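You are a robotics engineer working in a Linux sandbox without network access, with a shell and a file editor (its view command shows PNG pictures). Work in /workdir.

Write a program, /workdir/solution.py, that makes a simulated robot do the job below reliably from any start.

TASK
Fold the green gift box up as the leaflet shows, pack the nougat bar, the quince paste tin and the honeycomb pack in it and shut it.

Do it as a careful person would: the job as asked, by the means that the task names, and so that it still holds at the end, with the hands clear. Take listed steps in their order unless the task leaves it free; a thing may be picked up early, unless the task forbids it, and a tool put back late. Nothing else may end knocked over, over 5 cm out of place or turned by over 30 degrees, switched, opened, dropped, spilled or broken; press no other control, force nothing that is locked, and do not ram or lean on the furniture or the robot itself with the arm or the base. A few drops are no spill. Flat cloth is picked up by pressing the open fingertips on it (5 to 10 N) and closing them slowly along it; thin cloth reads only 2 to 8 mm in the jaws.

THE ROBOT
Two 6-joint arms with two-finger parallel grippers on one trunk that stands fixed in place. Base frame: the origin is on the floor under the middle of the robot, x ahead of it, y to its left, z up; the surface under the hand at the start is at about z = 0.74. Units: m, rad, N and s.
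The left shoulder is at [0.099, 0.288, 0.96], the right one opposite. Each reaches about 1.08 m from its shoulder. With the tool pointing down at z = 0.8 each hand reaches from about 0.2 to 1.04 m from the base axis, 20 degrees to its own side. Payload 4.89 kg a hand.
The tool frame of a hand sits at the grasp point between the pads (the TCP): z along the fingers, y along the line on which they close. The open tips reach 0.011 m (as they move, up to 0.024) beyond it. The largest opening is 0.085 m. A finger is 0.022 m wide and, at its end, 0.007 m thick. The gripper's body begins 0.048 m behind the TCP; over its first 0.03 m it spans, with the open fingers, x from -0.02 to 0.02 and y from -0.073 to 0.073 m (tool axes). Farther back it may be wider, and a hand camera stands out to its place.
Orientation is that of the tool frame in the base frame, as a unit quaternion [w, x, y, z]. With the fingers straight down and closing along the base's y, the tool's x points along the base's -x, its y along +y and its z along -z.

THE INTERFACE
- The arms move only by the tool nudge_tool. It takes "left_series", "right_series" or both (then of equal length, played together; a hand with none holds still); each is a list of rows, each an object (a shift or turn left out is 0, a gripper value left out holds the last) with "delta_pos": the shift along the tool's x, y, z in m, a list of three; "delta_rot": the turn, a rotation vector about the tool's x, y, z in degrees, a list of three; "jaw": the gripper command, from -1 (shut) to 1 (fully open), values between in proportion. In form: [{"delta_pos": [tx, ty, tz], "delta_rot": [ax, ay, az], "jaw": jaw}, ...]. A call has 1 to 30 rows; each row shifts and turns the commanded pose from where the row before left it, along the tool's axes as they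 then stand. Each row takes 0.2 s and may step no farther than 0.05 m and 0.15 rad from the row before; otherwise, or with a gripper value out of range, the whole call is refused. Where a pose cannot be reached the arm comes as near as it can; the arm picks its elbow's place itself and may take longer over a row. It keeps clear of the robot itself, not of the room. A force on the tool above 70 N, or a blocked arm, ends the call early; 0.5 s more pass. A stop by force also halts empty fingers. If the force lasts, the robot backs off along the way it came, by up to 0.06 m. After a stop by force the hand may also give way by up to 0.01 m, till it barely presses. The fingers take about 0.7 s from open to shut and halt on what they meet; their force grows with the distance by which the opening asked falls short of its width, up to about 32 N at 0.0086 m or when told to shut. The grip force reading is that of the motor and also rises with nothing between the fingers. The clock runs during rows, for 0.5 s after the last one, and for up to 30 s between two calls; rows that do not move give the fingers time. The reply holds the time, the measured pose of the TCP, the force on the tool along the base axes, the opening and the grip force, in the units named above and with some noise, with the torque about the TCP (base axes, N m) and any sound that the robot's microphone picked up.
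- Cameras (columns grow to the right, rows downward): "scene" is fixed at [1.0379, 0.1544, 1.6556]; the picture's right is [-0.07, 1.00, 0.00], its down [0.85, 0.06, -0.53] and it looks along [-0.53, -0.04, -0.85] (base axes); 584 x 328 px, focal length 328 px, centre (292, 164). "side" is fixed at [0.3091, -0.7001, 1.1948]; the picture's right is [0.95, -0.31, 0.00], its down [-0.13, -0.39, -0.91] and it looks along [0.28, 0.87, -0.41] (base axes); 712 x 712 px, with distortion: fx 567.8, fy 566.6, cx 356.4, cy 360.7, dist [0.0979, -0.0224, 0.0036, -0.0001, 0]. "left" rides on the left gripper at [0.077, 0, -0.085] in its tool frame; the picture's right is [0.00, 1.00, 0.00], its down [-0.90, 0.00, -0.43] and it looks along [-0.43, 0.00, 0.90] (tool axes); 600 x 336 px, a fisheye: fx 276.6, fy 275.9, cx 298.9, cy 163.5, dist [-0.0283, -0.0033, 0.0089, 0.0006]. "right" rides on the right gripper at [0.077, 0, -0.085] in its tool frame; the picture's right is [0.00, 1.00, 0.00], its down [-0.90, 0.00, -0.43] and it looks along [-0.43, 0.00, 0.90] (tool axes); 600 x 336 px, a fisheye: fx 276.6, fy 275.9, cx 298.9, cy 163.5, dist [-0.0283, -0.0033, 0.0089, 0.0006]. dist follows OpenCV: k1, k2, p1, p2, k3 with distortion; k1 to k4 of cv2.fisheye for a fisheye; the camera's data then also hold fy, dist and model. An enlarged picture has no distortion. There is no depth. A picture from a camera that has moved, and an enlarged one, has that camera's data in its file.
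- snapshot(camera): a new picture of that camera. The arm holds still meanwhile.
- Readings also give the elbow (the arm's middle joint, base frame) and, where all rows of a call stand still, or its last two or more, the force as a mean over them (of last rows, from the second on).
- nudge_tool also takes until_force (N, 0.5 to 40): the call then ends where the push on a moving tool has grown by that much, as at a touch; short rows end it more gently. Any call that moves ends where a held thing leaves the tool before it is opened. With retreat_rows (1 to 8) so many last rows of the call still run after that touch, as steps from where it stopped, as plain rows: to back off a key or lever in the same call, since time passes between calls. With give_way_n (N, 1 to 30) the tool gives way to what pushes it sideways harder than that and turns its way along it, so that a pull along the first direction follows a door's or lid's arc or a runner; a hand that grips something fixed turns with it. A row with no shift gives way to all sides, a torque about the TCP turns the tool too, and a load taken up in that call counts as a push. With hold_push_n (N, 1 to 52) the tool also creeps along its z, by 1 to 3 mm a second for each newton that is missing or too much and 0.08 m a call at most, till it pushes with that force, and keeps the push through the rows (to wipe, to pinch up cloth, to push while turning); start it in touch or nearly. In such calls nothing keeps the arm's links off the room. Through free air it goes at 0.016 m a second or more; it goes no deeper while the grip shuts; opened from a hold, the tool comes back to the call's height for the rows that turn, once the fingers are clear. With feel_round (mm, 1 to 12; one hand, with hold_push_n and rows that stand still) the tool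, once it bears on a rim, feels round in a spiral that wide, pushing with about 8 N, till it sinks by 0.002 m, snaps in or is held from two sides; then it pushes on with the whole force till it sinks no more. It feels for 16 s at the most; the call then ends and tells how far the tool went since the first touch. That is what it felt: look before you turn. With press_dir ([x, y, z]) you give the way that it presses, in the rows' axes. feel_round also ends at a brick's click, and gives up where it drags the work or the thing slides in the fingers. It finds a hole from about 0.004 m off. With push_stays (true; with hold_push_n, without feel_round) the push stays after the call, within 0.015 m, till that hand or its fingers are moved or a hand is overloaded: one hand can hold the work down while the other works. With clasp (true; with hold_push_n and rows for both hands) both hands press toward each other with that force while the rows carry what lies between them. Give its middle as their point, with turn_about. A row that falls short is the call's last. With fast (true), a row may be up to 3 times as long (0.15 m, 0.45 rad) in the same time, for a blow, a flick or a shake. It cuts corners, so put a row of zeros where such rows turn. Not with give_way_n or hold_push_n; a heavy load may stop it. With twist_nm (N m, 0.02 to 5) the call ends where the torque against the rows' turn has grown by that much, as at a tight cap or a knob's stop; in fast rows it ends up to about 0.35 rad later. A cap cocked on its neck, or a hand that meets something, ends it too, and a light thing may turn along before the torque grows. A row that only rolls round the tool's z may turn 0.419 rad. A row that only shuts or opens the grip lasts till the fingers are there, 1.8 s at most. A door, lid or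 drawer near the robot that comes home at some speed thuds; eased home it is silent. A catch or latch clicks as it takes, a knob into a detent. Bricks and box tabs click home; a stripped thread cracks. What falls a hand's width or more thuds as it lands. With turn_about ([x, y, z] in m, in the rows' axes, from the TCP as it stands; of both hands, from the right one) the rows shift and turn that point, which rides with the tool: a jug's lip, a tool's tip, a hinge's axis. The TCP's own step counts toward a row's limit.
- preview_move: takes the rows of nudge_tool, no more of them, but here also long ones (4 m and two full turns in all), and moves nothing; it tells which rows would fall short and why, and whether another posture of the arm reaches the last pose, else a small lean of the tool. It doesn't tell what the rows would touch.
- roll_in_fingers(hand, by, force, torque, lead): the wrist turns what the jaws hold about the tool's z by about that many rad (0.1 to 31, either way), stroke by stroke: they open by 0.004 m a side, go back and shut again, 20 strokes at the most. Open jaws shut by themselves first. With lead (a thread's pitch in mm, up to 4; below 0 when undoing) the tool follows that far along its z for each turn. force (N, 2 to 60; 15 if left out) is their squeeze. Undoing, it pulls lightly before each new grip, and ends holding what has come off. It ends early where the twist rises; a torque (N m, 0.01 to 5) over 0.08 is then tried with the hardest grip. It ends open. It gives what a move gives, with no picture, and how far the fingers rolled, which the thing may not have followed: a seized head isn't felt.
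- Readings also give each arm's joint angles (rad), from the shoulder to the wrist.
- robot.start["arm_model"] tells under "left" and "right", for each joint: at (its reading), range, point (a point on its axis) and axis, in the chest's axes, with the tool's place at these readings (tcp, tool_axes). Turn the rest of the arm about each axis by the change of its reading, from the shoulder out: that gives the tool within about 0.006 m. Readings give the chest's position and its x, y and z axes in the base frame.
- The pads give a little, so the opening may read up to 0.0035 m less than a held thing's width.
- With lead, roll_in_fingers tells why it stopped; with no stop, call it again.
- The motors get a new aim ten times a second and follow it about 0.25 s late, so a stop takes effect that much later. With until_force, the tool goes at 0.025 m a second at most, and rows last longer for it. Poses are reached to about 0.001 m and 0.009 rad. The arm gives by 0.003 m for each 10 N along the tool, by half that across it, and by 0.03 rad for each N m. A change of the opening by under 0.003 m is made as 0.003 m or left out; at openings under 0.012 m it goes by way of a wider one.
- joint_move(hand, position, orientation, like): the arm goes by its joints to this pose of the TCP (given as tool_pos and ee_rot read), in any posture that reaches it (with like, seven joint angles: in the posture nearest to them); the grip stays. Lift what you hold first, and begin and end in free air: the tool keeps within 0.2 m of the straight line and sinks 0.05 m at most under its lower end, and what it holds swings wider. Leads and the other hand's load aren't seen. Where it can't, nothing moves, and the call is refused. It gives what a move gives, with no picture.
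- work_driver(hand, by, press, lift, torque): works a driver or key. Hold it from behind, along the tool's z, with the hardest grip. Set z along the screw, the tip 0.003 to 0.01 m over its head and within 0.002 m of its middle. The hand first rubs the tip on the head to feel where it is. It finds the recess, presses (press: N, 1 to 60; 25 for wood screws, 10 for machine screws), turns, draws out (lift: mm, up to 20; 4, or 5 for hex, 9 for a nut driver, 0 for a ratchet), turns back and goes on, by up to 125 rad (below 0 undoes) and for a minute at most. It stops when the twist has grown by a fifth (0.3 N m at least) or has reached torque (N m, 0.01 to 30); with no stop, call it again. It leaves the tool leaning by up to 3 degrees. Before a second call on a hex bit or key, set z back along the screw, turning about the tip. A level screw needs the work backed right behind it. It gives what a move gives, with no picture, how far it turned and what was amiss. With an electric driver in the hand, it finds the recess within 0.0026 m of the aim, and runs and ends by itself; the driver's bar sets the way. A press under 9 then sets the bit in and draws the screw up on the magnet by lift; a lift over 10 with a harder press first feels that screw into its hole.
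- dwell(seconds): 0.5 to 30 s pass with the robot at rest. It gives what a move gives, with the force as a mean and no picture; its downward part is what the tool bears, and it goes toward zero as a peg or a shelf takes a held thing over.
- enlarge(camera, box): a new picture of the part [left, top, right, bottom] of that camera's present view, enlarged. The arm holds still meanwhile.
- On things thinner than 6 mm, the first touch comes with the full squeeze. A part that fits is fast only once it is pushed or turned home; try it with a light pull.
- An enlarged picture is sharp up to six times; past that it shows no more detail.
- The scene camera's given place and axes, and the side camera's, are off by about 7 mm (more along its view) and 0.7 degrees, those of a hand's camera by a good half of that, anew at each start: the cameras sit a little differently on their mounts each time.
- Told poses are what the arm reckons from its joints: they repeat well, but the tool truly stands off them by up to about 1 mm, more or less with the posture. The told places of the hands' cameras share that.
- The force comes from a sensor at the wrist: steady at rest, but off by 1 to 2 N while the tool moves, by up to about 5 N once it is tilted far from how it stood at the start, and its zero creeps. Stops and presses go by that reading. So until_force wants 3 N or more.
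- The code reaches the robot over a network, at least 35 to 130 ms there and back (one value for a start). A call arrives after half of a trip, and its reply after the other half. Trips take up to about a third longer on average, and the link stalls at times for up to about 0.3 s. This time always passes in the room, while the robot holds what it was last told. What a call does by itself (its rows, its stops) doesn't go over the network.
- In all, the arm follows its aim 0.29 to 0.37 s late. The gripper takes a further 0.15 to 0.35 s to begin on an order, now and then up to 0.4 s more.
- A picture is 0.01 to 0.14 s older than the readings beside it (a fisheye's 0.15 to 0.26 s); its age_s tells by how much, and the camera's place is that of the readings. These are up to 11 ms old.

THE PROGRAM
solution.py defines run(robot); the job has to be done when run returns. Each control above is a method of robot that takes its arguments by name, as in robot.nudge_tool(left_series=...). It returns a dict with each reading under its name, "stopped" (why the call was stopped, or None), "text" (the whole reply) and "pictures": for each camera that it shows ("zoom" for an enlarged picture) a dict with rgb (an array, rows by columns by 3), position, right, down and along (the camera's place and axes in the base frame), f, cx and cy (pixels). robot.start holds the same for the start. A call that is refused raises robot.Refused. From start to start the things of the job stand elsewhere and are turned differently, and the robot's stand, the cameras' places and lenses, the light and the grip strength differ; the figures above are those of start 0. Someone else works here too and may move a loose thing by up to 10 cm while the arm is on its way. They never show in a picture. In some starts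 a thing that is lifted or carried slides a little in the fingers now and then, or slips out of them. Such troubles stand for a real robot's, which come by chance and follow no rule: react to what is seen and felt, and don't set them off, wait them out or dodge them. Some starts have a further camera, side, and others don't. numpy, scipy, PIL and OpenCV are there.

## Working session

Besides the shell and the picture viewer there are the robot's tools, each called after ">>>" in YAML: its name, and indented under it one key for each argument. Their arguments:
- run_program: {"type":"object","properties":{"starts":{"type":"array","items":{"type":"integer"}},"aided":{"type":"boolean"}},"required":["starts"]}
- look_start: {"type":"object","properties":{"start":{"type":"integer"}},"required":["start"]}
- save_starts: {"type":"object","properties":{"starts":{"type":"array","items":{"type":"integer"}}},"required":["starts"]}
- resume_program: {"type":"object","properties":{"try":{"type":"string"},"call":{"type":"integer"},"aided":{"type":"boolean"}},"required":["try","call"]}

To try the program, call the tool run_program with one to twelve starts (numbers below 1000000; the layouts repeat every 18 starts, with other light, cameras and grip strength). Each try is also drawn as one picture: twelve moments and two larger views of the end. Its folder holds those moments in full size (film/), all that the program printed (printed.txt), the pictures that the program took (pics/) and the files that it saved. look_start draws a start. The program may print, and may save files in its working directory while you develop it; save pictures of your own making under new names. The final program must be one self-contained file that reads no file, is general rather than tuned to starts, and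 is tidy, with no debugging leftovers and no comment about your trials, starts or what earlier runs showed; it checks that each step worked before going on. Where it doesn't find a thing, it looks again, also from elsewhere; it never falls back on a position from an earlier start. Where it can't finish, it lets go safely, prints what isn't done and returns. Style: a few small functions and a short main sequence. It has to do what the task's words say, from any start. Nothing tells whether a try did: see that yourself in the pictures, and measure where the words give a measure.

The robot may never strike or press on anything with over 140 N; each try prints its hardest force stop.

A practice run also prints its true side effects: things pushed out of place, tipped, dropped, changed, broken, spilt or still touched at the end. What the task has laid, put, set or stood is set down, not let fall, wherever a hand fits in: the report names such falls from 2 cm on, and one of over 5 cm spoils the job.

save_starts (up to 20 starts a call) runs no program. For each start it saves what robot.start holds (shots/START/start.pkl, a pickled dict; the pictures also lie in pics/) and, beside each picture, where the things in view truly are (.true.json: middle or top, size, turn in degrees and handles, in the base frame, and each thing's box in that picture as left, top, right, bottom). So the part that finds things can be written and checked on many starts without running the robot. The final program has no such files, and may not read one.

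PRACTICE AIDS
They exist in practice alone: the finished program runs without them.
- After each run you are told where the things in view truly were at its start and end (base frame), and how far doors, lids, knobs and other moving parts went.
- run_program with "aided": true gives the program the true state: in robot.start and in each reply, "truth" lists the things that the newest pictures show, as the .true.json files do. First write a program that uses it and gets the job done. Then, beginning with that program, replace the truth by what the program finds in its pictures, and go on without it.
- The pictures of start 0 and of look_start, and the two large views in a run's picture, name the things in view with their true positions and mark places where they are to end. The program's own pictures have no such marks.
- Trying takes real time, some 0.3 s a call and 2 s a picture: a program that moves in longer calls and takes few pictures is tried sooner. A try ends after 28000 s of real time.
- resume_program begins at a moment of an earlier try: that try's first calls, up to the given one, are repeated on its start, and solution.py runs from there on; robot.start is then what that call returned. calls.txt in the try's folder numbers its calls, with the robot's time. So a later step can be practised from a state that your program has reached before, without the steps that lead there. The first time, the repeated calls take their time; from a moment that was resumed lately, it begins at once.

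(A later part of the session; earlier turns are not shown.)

```bash
cd /workdir; for s in 11 2 9 4; do echo == $s; cut -c1-190 runs/010_start$s/printed.txt; done
```

```text
== 11
[0s] start |  | [0.626, -0.046, 0.741] -3.0 0 L [0. 0. 0.] R [0. 0. 0.]
[9s] lifted | BW=66 FW=5 | [0.667, -0.049, 0.803] -3.0 67 L [-2.6  3.5 19. ] R [-1.5  1.9 -0.6]
[15s] held | BW=24 FW=1 | [0.625, -0.047, 0.741] -3.0 0 L [-6.   7.  25.2] R [0.2 1.5 0.7]
[24s] over | BW=24 FW=153 LFE=-51 RFE=-51 | [0.63, -0.05, 0.741] -1.0 0 L [ 3.4  1.8 21.7] R [-4.9  2.  14.5]
[26s] released | BW=24 FW=87 LFE=-24 RFE=-24 | [0.63, -0.05, 0.741] -1.0 0 L [ 2.8  2.3 22.1] R [0.2 1.2 0.7]
[34s] under | BW=24 FW=87 LFE=-24 | [0.628, -0.051, 0.742] 0.0 0 L [-2.8  5.8 18.1] R [-1.9 -0.2  0.3]
[38s] on wall | BW=130 LBE=-1 LFE=-24 lid=1 | [0.628, -0.051, 0.741] -1.0 0 L [-3.9  5.  18.9] R [-0.2  0.   1.4]
[45s] over | BW=151 LBE=-38 LFE=-24 lid=1 RBE=-38 | [0.625, -0.052, 0.741] -2.0 0 L [-2.3  2.6 17.8] R [ 5.3 -2.5 17.8]
[50s] released | BW=85 FW=87 LBE=-16 LFE=-24 RBE=-16 | [0.624, -0.052, 0.742] -2.0 0 L [-2.6  2.  17.7] R [-1.2  0.3  0.1]
[66s] ear | BW=85 FW=84 LBE=-16 LFE=152 lid=1 RBE=-16 RFE=-24 | [0.624, -0.052, 0.741] -2.0 0 L [ 1.4 -0.2  1.9] R [-5.8 -2.7 20.1]
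[69s] released | BW=85 FW=84 LBE=-16 LFE=87 lid=1 RBE=-16 RFE=-24 | [0.624, -0.052, 0.741] -2.0 0 L [ 0.4 -0.4  0.7] R [-5.4 -2.9 19.5]
[78s] ear | BW=80 FW=84 LBE=150 LFE=87 RBE=-16 RFE=-24 | [0.624, -0.052, 0.741] -2.0 0 L [-0.5  0.7  1.4] R [-5.4 -2.4 19.9]
[81s] released | BW=80 FW=84 LBE=86 LFE=87 RBE=-16 RFE=-24 | [0.624, -0.052, 0.741] -2.0 0 L [ 0.1 -0.6  1.2] R [-5.4 -2.5 20.3]
[98s] ear | BW=80 FW=83 LBE=86 LFE=87 lid=1 RBE=-16 RFE=153 | [0.625, -0.052, 0.741] -2.0 0 L [-4.1  2.2 19.3] R [-0.2 -1.2  0. ]
[100s] released | BW=80 FW=83 LBE=86 LFE=87 lid=1 RBE=-16 RFE=88 | [0.625, -0.052, 0.741] -2.0 0 L [-3.8  2.3 18.9] R [-0.9  0.6 -0.2]
[110s] ear | BW=76 FW=83 LBE=86 LFE=87 RBE=149 RFE=88 | [0.625, -0.052, 0.741] -2.0 0 L [-3.7  1.8 19.2] R [-2.8 -0.4  0.5]
[112s] released | BW=76 FW=83 LBE=86 LFE=87 RBE=85 RFE=88 | [0.625, -0.052, 0.741] -2.0 0 L [-3.6  2.5 18.9] R [-1.7  0.5 -0.6]
[118s] bite | BW=76 FW=83 LBE=86 LFE=87 lid=1 RBE=85 RFE=88 | [0.626, -0.051, 0.741] -2.0 0 L [-3.7  3.9 18.7] R [ -0.5 -11.2   2.3]
[120s] lifted | BW=76 FW=83 LBE=86 LFE=87 lid=1 RBE=85 RFE=88 RIW=50 RWT=12 | [0.626, -0.05, 0.741] -2.0 0 L [-3.6  4.7 18.9] R [-1.7 -5.8  7. ]
[127s] upright | BW=76 FW=83 LBE=86 LFE=87 RBE=85 RFE=87 RIW=48 ROW=59 RWT=13 | [0.626, -0.048, 0.741] -2.0 0 L [-2.7  6.7 19.7] R [-0.6 -1.3  0.4]
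[131s] open | BW=76 FW=83 LBE=86 LFE=87 RBE=87 RFE=88 RIW=25 ROW=80 RWT=3 | [0.626, -0.048, 0.741] -2.0 0 L [-2.7  6.5 19.5] R [-1.6 -0.6  0.3]
[132s] level | BW=76 FW=83 LBE=86 LFE=87 RBE=88 RFE=89 RIW=36 ROW=85 RWT=4 | [0.626, -0.048, 0.741] -2.0 0 L [-2.4  6.1 18.7] R [-3.  -1.9  8.8]
[133s] 120 | BW=76 FW=83 LBE=86 LFE=87 RBE=87 RFE=88 RIW=53 ROW=82 RWT=4 | [0.626, -0.048, 0.741] -2.0 0 L [-1.8  5.9 18.1] R [-4.  -4.1 16.1]
[135s] 150 | BW=76 FW=83 LBE=86 LFE=87 RBE=86 RFE=88 RIW=65 ROW=76 RWT=12 | [0.626, -0.048, 0.741] -2.0 0 L [-1.8  5.9 18.9] R [-3.1 -2.7 14.3]
[136s] shut gap 60.0 | BW=76 FW=83 LBE=86 LFE=87 RBE=85 RFE=88 RIW=71 ROW=69 RWT=13 | [0.626, -0.048, 0.741] -2.0 0 L [-1.9  6.2 18.9] R [-1.9 -3.4 13.4]
[137s] pressed 4 gap 61.6 | BW=76 FW=83 LBE=86 LFE=87 RBE=85 RFE=88 RIW=75 ROW=69 RWT=13 | [0.626, -0.048, 0.741] -2.0 0 L [-1.8  6.2 19. ] R [-3.5 -3.8 13.5]
[139s] pressed 8 gap 64.4 | BW=76 FW=83 LBE=86 LFE=87 RBE=85 RFE=88 RIW=80 ROW=68 RWT=13 | [0.626, -0.048, 0.741] -2.0 0 L [-1.8  6.4 18.9] R [-3.3 -3.2 11. ]
[140s] pressed 14 gap 67.2 | BW=76 FW=83 LBE=86 LFE=87 RBE=85 RFE=88 RIW=92 ROW=66 RWT=9 | [0.626, -0.048, 0.741] -2.0 0 L [-2.3  6.3 19.2] R [-1.  -2.5  7.8]
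[147s] OFF right[ 0.3 -0.7  7.4]t: 146.7
left_tool_pos: [0.6183, -0.0221, 0.7675]
left_ee_rot: [0.067, 0.019, 0.995, -0.071]
left_force: [-2.3, 5.9, 19.2]
left_mean force: [-2.25, 6.14, 19.14]
left_torque: [0.21, 0.19, -0.04]
left_width: 0.0
left_gripper_force: 13.4
left_joint angles: [0.456, 0.742, 0.0, 1.649, 2.573, 1.501, 0.426 | BW=76 FW=83 LBE=86 LFE=87 RBE=85 RFE=88 RIW=88 ROW=68 RWT=9 | [0.626, -0.048, 0.741] -2.0 0 L [-2.2  6.1 19.1] R [-0.1 -1.
[147s] opened | BW=76 FW=83 LBE=86 LFE=87 RBE=85 RFE=88 RIW=88 ROW=68 RWT=9 | [0.626, -0.048, 0.741] -2.0 0 L [-2.2  6.1 19.1] R [-0.1 -1.3  4.6]
[148s] SLID | BW=76 FW=83 LBE=86 LFE=87 RBE=85 RFE=88 RIW=56 ROW=60 RWT=4 | [0.626, -0.049, 0.741] -2.0 0 L [-1.5  0.8  4.6] R [-0.4  0.  -0.3]
[149s] released | BW=76 FW=83 LBE=86 LFE=87 RBE=85 RFE=88 RIW=55 ROW=57 RWT=4 | [0.626, -0.049, 0.741] -2.0 0 L [-0.4 -0.3  2.5] R [-0.5  0.5 -0.6]
t: 149.3
left_tool_pos: [0.6182, -0.0223, 0.768]
left_ee_rot: [0.066, 0.018, 0.995, -0.071]
left_force: [-0.4, -0.3, 2.5]
left_torque: [0.08, 0.0, 0.01]
left_width: 0.0
left_gripper_force: 18.6
left_joint angles: [0.456, 0.74, 0.0, 1.651, 2.573, 1.497, 0.426]
left_elbow: [0.314, 0.288, 1.2738]
right_tool_pos: [0.6179, -0.1548, 0.8774]
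right_ee_rot: [0.003, 0.016, 1.0, 0.001]
right_force: [-0.5, 0.5, -0.6]
right_torque: [-0.12, -0.06, -0.01]
right_width: 0.0304
right_gripper_force: 0.0
right_joint angles: [0.225, 0.44, 0.0, 1.744, 2.19, 1.569, 0.257]
right_elbow: [0.235, -0.3729, 1.3442]
right joints allow a turn about the tool's z of: [2.793, -3.316]
chest position: [0.0002, 0.0, 0.9601]
chest axes: [[1.0, 0.0, 0.0], [0.0, 1.0, 0.0], [0.0, 0.0, 1.0]]
== 2
[0s] start |  | [0.668, -0.049, 0.741] 243.0 0 L [0. 0. 0.] R [0. 0. 0.]
[6s] taken 51.5 4.6 |  | [0.668, -0.049, 0.741] 243.0 0 L [0.  0.3 0.2] R [-0.7 -0.2 -0.7]
[7s] carried 51.5 |  | [0.668, -0.049, 0.741] 243.0 0 L [-0.1  0.2  0.7] R [ 0.  -0.3 -1. ]
nougat bar [ 580. -440.  740.] [0.579, -0.44, 0.749] 180.0
[15s] taken 54.7 4.3 |  | [0.668, -0.049, 0.741] 243.0 0 L [ 0.5 -0.2  0.4] R [-0.1 -0.2  0.2]
[18s] carried 54.7 |  | [0.668, -0.049, 0.741] 243.0 0 L [ 0.1 -0.5 -1. ] R [ 0.  -0.1  0.1]
honeycomb pack [650. 440. 740.] [0.651, 0.44, 0.749] 0.0
[25s] taken 55.2 2.2 |  | [0.668, -0.049, 0.741] 243.0 0 L [0.6 0.2 0. ] R [-0.3 -0.6 -0.2]
[27s] carried 55.2 |  | [0.668, -0.049, 0.741] 243.0 0 L [ 0.5 -0.7 -1.4] R [ 0.  -0.6  0.2]
quince paste tin [510. 440. 740.] [0.51, 0.44, 0.749] 0.0
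[34s] pressed |  | [0.668, -0.049, 0.742] 243.0 0 L [-4.1  2.9 15.6] R [-5.9 -3.6 17.5]
[38s] slid to [554.3  25.6 740. ] -58 |  | [0.608, 0.027, 0.742] -84.0 0 L [ 7.6  0.6 13.3] R [-1.9 -7.7 17. ]
[43s] pressed |  | [0.606, 0.027, 0.741] -83.0 0 L [-5.4  3.8 18.9] R [-4.4 -1.2 17.6]
[46s] slid to [547.5  19.9 740. ] -42 |  | [0.593, 0.033, 0.741] -69.0 0 L [ 8.   3.2 14.8] R [-8.2 -3.6 19.1]
[51s] pressed |  | [0.593, 0.033, 0.741] -69.0 0 L [-5.1  2.2 15.9] R [-3.6 -3.8 15.3]
[54s] slid to [545.3  17.  740. ] -34 |  | [0.579, 0.03, 0.741] -56.0 0 L [ 8.2  3.2 15.3] R [-8.8 -2.7 16.9]
[58s] pressed |  | [0.579, 0.03, 0.741] -56.0 0 L [-2.9  4.4 15.4] R [-3.9 -1.9 17.8]
[62s] slid to [510.   0. 740.] 0 | RBE=1 | [0.538, 0.021, 0.741] -22.0 0 L [ 6.8  5.9 16.3] R [-7.7 -4.  18.6]
[64s] placed | RBE=1 | [0.538, 0.021, 0.741] -22.0 0 L [-0.3  0.3  0. ] R [ 0.1 -0.2 -0.7]
== 9
[0s] start |  | [0.625, -0.091, 0.741] 57.0 0 L [0. 0. 0.] R [0. 0. 0.]
[5s] taken 51.2 0.1 |  | [0.625, -0.091, 0.741] 57.0 0 L [0.2 0.5 0.1] R [0. 0. 0.]
[8s] carried 51.2 |  | [0.625, -0.091, 0.741] 57.0 0 L [0.  0.3 0.3] R [ 0.2 -0.1  0.1]
honeycomb pack [570. 440. 740.] [0.515, 0.34, 0.749] -54.0
[15s] taken 54.9 21.6 |  | [0.625, -0.091, 0.741] 57.0 0 L [ 0.6  0.1 -0.2] R [ 0.  -0.3  0. ]
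[18s] carried 54.9 |  | [0.625, -0.091, 0.741] 57.0 0 L [ 0.4 -0.1 -0.8] R [-0.1 -0.3 -0.4]
quince paste tin [710. 440. 740.] [0.71, 0.439, 0.749] -180.0
[24s] pressed |  | [0.626, -0.091, 0.741] 57.0 0 L [-2.3  2.1  9.3] R [-2.8 -1.3  7.5]
[34s] slid to [500.   0. 740.] 0 |  | [0.532, -0.029, 0.741] 19.0 0 L [1.1 0.5 7.9] R [ 3.4 -4.1  7.7]
[38s] pressed |  | [0.532, -0.029, 0.741] 19.0 0 L [-1.8  1.3 10.1] R [-1.5 -3.2  8.8]
[41s] slid to [500.   0. 740.] 0 |  | [0.507, -0.006, 0.741] 5.0 0 L [-0.8 -2.6 10.5] R [ 4.5 -2.1  9.5]
[45s] pressed |  | [0.507, -0.006, 0.741] 5.0 0 L [-0.9 -0.3  8.4] R [-2.8 -1.2 10.3]
[46s] slid to [500.   0. 740.] 0 |  | [0.502, -0.001, 0.741] 1.0 0 L [-3.4 -1.  10.3] R [ 3.7 -3.4  9.2]
[47s] placed |  | [0.502, 0.0, 0.742] 1.0 0 L [ 0.1  0.5 -0.1] R [-0.4 -0.4 -0.2]
== 4
[0s] start |  | [0.699, 0.144, 0.741] -69.0 0 L [0. 0. 0.] R [0. 0. 0.]
[7s] taken 55.1 30.0 |  | [0.699, 0.144, 0.741] -69.0 0 L [-1.   0.3 -0.2] R [ 0.3 -0.4 -0.2]
[9s] carried 55.1 |  | [0.699, 0.144, 0.741] -69.0 0 L [-0.3  0.  -1.6] R [ 0.4 -0.2 -0.6]
quince paste tin [560. 476. 740.] [0.561, 0.476, 0.749] -180.0
[17s] taken 53.9 32.1 |  | [0.699, 0.144, 0.741] -69.0 0 L [-1.3 -0.4  4.5] R [0.4 0.2 0.3]
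[19s] carried 53.9 |  | [0.699, 0.144, 0.741] -69.0 0 L [-0.4  0.2 -0.8] R [0.5 0.1 0.5]
honeycomb pack [840. 476. 740.] [0.841, 0.476, 0.749] -180.0
[26s] taken 49.3 24.4 |  | [0.699, 0.144, 0.741] -69.0 0 L [-0.2  0.1 -0.2] R [ 0.6 -0.4 -0.1]
[29s] carried 49.3 |  | [0.699, 0.144, 0.741] -69.0 0 L [0.  0.2 0.4] R [ 1.2 -0.1 -1.5]
nougat bar [ 700. -440.  740.] [0.7, -0.44, 0.749] 0.0
[35s] pressed |  | [0.699, 0.144, 0.741] -69.0 0 L [-2.4  0.6 10.3] R [-1.1 -1.4  8. ]
[39s] slid to [595.3  17.  740. ] -34 |  | [0.63, 0.043, 0.742] -50.0 0 L [3.9 0.6 6.8] R [ 1.4  6.9 15.2]
[43s] pressed |  | [0.629, 0.042, 0.741] -50.0 0 L [-2.8  1.2  9.1] R [-1.6 -1.1  9.4]
[47s] slid to [560.   0. 740.] 0 |  | [0.585, 0.02, 0.741] -18.0 0 L [ 4.7  3.6 10.5] R [-2.9 -0.7 11.5]
[51s] pressed |  | [0.585, 0.02, 0.741] -18.0 0 L [-1.6  3.1  9.2] R [-2.5 -1.3 10.8]
[53s] slid to [560.   0. 740.] 0 |  | [0.566, 0.005, 0.741] -5.0 0 L [4.9 0.9 9.4] R [-3.3  0.9 12.9]
[56s] pressed |  | [0.566, 0.005, 0.741] -4.0 0 L [-2.1  3.2  8.7] R [-1.6 -1.7  7. ]
[57s] slid to [560.   0. 740.] 0 |  | [0.562, 0.003, 0.741] -2.0 0 L [3.7 4.  9.7] R [-1.4  1.3  9.8]
[58s] placed |  | [0.561, 0.002, 0.742] -2.0 0 L [-0.9  0.9  0. ] R [ 0.2 -0.4 -0.1]
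```

```bash
cd /workdir; sed -n '36,50p' runs/010_start11/calls.txt; ls runs/010_start11/pics; cat dev/sheet.py
```

```text
36 100.5 s nudge_tool
37 102.8 s nudge_tool
38 106.4 s nudge_tool
39 110.0 s dwell
40 112.5 s nudge_tool
41 112.7 s enlarge
42 116.3 s nudge_tool
43 118.0 s nudge_tool
44 120.4 s nudge_tool
45 121.4 s nudge_tool
46 127.3 s nudge_tool
47 130.7 s nudge_tool
48 132.2 s nudge_tool
49 133.4 s nudge_tool
50 134.6 s nudge_tool
000_left.json
000_left.png
000_right.json
000_right.png
000_scene.json
000_scene.png
000_side.json
000_side.png
058_zoom.json
058_zoom.png
079_zoom.json
079_zoom.png
import sys,glob,cv2,numpy as np
# sheet.py [run|-] [pattern] [cols] [width] [from] [to]
a=sys.argv[1:]+[None]*6
d=sorted(glob.glob('/workdir/runs/*'))[-1] if a[0] in(None,'-') else glob.glob(f'/workdir/runs/{a[0]}*')[0]
fs=sorted(glob.glob(d+'/pics/*'+(a[1] or 'zoom')+'*.png'),key=lambda f:int(f.split('/')[-1].split('_')[0]))[int(a[4] or 0):(int(a[5]) if a[5] else None)]
cols=int(a[2] or 3); W=int(a[3] or 500)
ims=[]
for f in fs:
    im=cv2.imread(f); im=cv2.resize(im,(W,int(W*im.shape[0]/im.shape[1])),interpolation=cv2.INTER_AREA); cv2.putText(im,f.split('/')[-1][:-4],(5,18),0,0.6,(0,0,255),2); ims.append(im)
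rows=[]
for i in range(0,len(ims),cols):
    r=ims[i:i+cols]; H=max(x.shape[0] for x in r); r=[np.pad(x,((0,H-x.shape[0]),(0,0),(0,0))) for x in r]+[np.zeros((H,W,3),np.uint8)]*(cols-len(r)); rows.append(np.hstack(r))
cv2.imwrite('/workdir/pics/sheet.png',np.vstack(rows)); print(d,len(fs))
```

View /workdir/runs/010_start11/film.png

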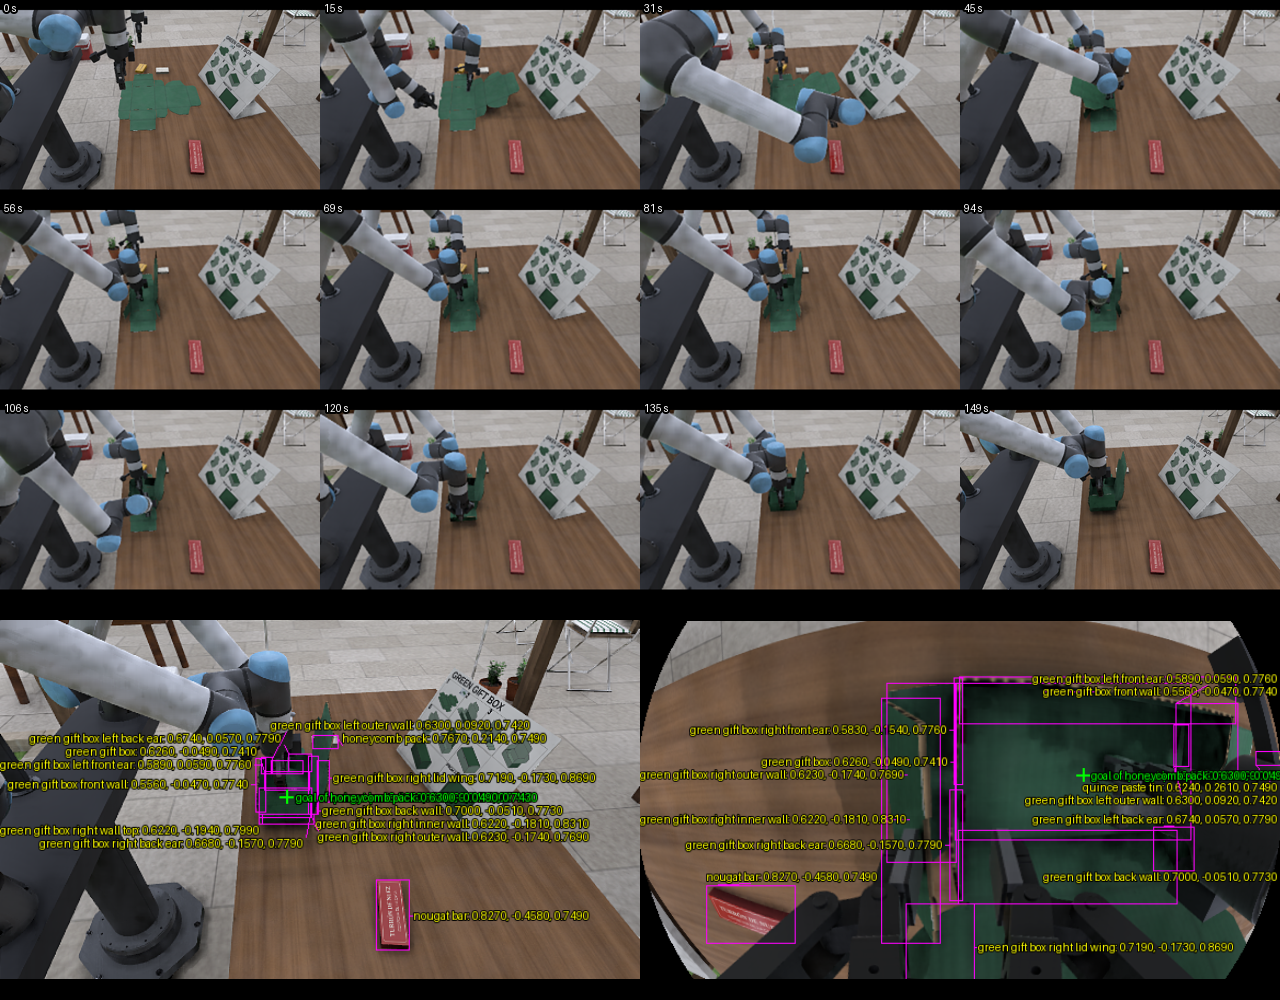

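```bash
cd /workdir && ls && ls dev dev/src dev/rep runs && cat dev/src/a_motion.py
```

```text
__pycache__
dev
pics
runs
shots
solution.py
start0
dev:
cam.py
dbg.py
e1.py
e2.py
e3.py
e4.py
e5.py
e6.py
e7.py
last.sh
lib.py
mk.sh
rep
roll.py
sheet.py
sim.py
src

dev/rep:
c1.py
cl.py
clear.py
h.py
t1.py
t2.py
t3.py
t4.py
t5.py
t6.py

dev/src:
a_motion.py
c_fold.py
d_place.py

runs:
002_start0
003_start0
004_start0
005_start0
006_start0
007_start0
007_start11
008_start0
008_start1
008_start11
008_start15
008_start3
008_start33
008_start7
009_start0
009_start11
010_start11
010_start2
010_start4
010_start9
import re
from collections import namedtuple

import cv2
import numpy as np
from scipy.optimize import least_squares
from scipy.spatial.transform import Rotation

LEFT, RIGHT = 1, -1                       # a hand, and the sign of y on its side
NAME = {LEFT: "left", RIGHT: "right"}
DOWN = np.diag([-1.0, 1.0, -1.0])         # fingers down, closing along y
TIP = 23.3                                # shut fingertips beyond the TCP
FULL = 85.0                               # largest opening
GIVE_ALONG, GIVE_ACROSS = 0.37, 0.18      # the arm's give in mm per newton

Pose = namedtuple("Pose", "tip axes gap")


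class Trouble(Exception):
    """A step has not worked and cannot be put right."""


def sin(degrees):
    return np.sin(np.radians(degrees))


def cos(degrees):
    return np.cos(np.radians(degrees))


def turn(x=0.0, y=0.0, z=0.0):
    """The matrix of a rotation vector given in degrees."""
    return Rotation.from_rotvec([x, y, z], degrees=True).as_matrix()


def wrap(degrees, period=360.0):
    return (degrees + period / 2) % period - period / 2


class Frame:
    """A place and heading on the table, with z up from its top."""

    def __init__(self, x, y, z, yaw=0.0):
        self.origin = np.array([x, y, z], float)
        self.yaw = yaw
        self.axes = turn(z=yaw)

    def world(self, points):
        return self.origin + np.asarray(points, float) @ self.axes.T

    def local(self, points):
        return (np.asarray(points, float) - self.origin) @ self.axes

    def moved(self, x=0.0, y=0.0, yaw=0.0):
        return Frame(*self.world([x, y, 0]), self.yaw + yaw)

    def pose(self, x, y, z, lean=(0, 0), spin=0, gap=0, finger=0):
        """Fingertips at x, y, z; the hand spun about the upright, then leant toward +x and +y.

        With finger +1 or -1 the point is the tip of the finger on that side of the tool's y.
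        """
        axes = self.axes @ turn(-lean[1], lean[0]) @ turn(z=spin) @ DOWN
        reach = np.sqrt(57.5 ** 2 - (gap / 2 - 5.65) ** 2) - 34
        return Pose(self.world([x, y, z]) - axes @ [0, finger * (gap / 2 + 2.5), reach - TIP], axes, gap)


def shifted(pose, by):
    return pose._replace(tip=pose.tip + by)


def raised(pose, height):
    return shifted(pose, np.array([0, 0, height]))


def backed(pose, distance):
    return shifted(pose, -distance * pose.axes[:, 2])


class Arms:
    """Moves both hands through lists of poses and keeps the newest readings."""

    def __init__(self, robot):
        self.robot = robot
        self.reply = robot.start
        self.heard = ""
        self.left_over = {}
        self.aim = {hand: self.pose(hand)._replace(gap=FULL) for hand in NAME}

    def read(self, hand, what):
        return np.array(self.reply[f"{NAME[hand]}_{what}"], float)

    def pose(self, hand):
        axes = Rotation.from_quat(np.roll(self.read(hand, "ee_rot"), -1)).as_matrix()
        tip = 1000 * self.read(hand, "tool_pos") + TIP * axes[:, 2]
        return Pose(tip, axes, 1000 * float(self.read(hand, "width")))

    def force(self, hand):
        return self.read(hand, "mean force" if f"{NAME[hand]}_mean force" in self.reply else "force")

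    def call(self, control, **arguments):
        self.reply = getattr(self.robot, control)(**arguments)
        self.heard += self.reply["text"]
        return self.reply

    def wait(self, seconds=0.5):
        self.call("dwell", seconds=seconds)

    def move(self, paths, step=45.0, **options):
        """Plays {hand: poses}, pose by pose together, at `step` mm a row; gives what stopped it, if anything."""
        tracks = {hand: [self.aim[hand]] for hand in paths}
        for index in range(max(map(len, paths.values()))):
            goals = {hand: path[min(index, len(path) - 1)] for hand, path in paths.items()}
            count = max(rows_needed(tracks[hand][-1], goals[hand], step) for hand in paths)
            for hand, goal in goals.items():
                start = tracks[hand][-1]
                tracks[hand] += [between(start, goal, k / count) for k in range(1, count + 1)]
        series = {NAME[hand] + "_series": list(map(row, track[:30], track[1:31])) for hand, track in tracks.items()}
        stopped = self.call("nudge_tool", **series, **options)["stopped"]
        done = int(re.search(r"row (\d+)", stopped)[1]) if stopped and "row " in stopped else 30
        for hand, track in tracks.items():
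            self.settle(hand, track[:done + 1][-1], stopped)
        self.left_over = {hand: track[done + 1:] or track[-1:] for hand, track in tracks.items()}
        if stopped or len(track) <= 31:
            return stopped
        return self.move(self.left_over, 48, **options)

    def settle(self, hand, aim, stopped):
        """Rows are relative, so the aim of a free or stopped hand is tied to its reading again."""
        now = self.pose(hand)
        if stopped or np.linalg.norm(self.force(hand)) < 6:
            if not stopped and np.linalg.norm(now.tip - aim.tip) > 5: dbg('OFF ' + NAME[hand] + str(now.tip - aim.tip) + self.reply['text'][:300])
            off = stopped or np.linalg.norm(turn_between(aim, now)) > 2
            aim = Pose(now.tip, now.axes if off else aim.axes, aim.gap)
        self.aim[hand] = aim

    def go(self, paths, step=45.0):
        """As move, for a way on which nothing should stop the hands; card may slide through the fingers."""
        stopped = self.move(paths, step)
        for _ in range(4):
            if stopped and "left the tool" in stopped:
                dbg('SLID')
                stopped = self.move(self.left_over, step)
        if stopped:
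            raise Trouble(f"a move was stopped: {stopped}")


def centre(pose):
    return pose.tip - TIP * pose.axes[:, 2]


def turn_between(a, b):
    return Rotation.from_matrix(a.axes.T @ b.axes).as_rotvec(degrees=True)


def between(a, b, share):
    return Pose(a.tip + share * (b.tip - a.tip), a.axes @ turn(*share * turn_between(a, b)),
                a.gap + share * (b.gap - a.gap))


def rows_needed(a, b, step):
    return int(np.ceil(max(1, np.linalg.norm(b.tip - a.tip) / step, np.linalg.norm(turn_between(a, b)) / 8.4)))


def row(a, b):
    return {"delta_pos": (a.axes.T @ (centre(b) - centre(a)) / 1000).tolist(),
            "delta_rot": turn_between(a, b).tolist(),
            "jaw": float(np.clip(2 * b.gap / FULL - 1, -1, 1))}


def pressing(pose, newtons):
    """The aim at which fingertips that touch at `pose` press straight down with that force."""
    along = pose.axes[:, 2]
    load = np.array([0, 0, -newtons])
    return shifted(pose, GIVE_ACROSS * load + (GIVE_ALONG - GIVE_ACROSS) * along * (along @ load))
```

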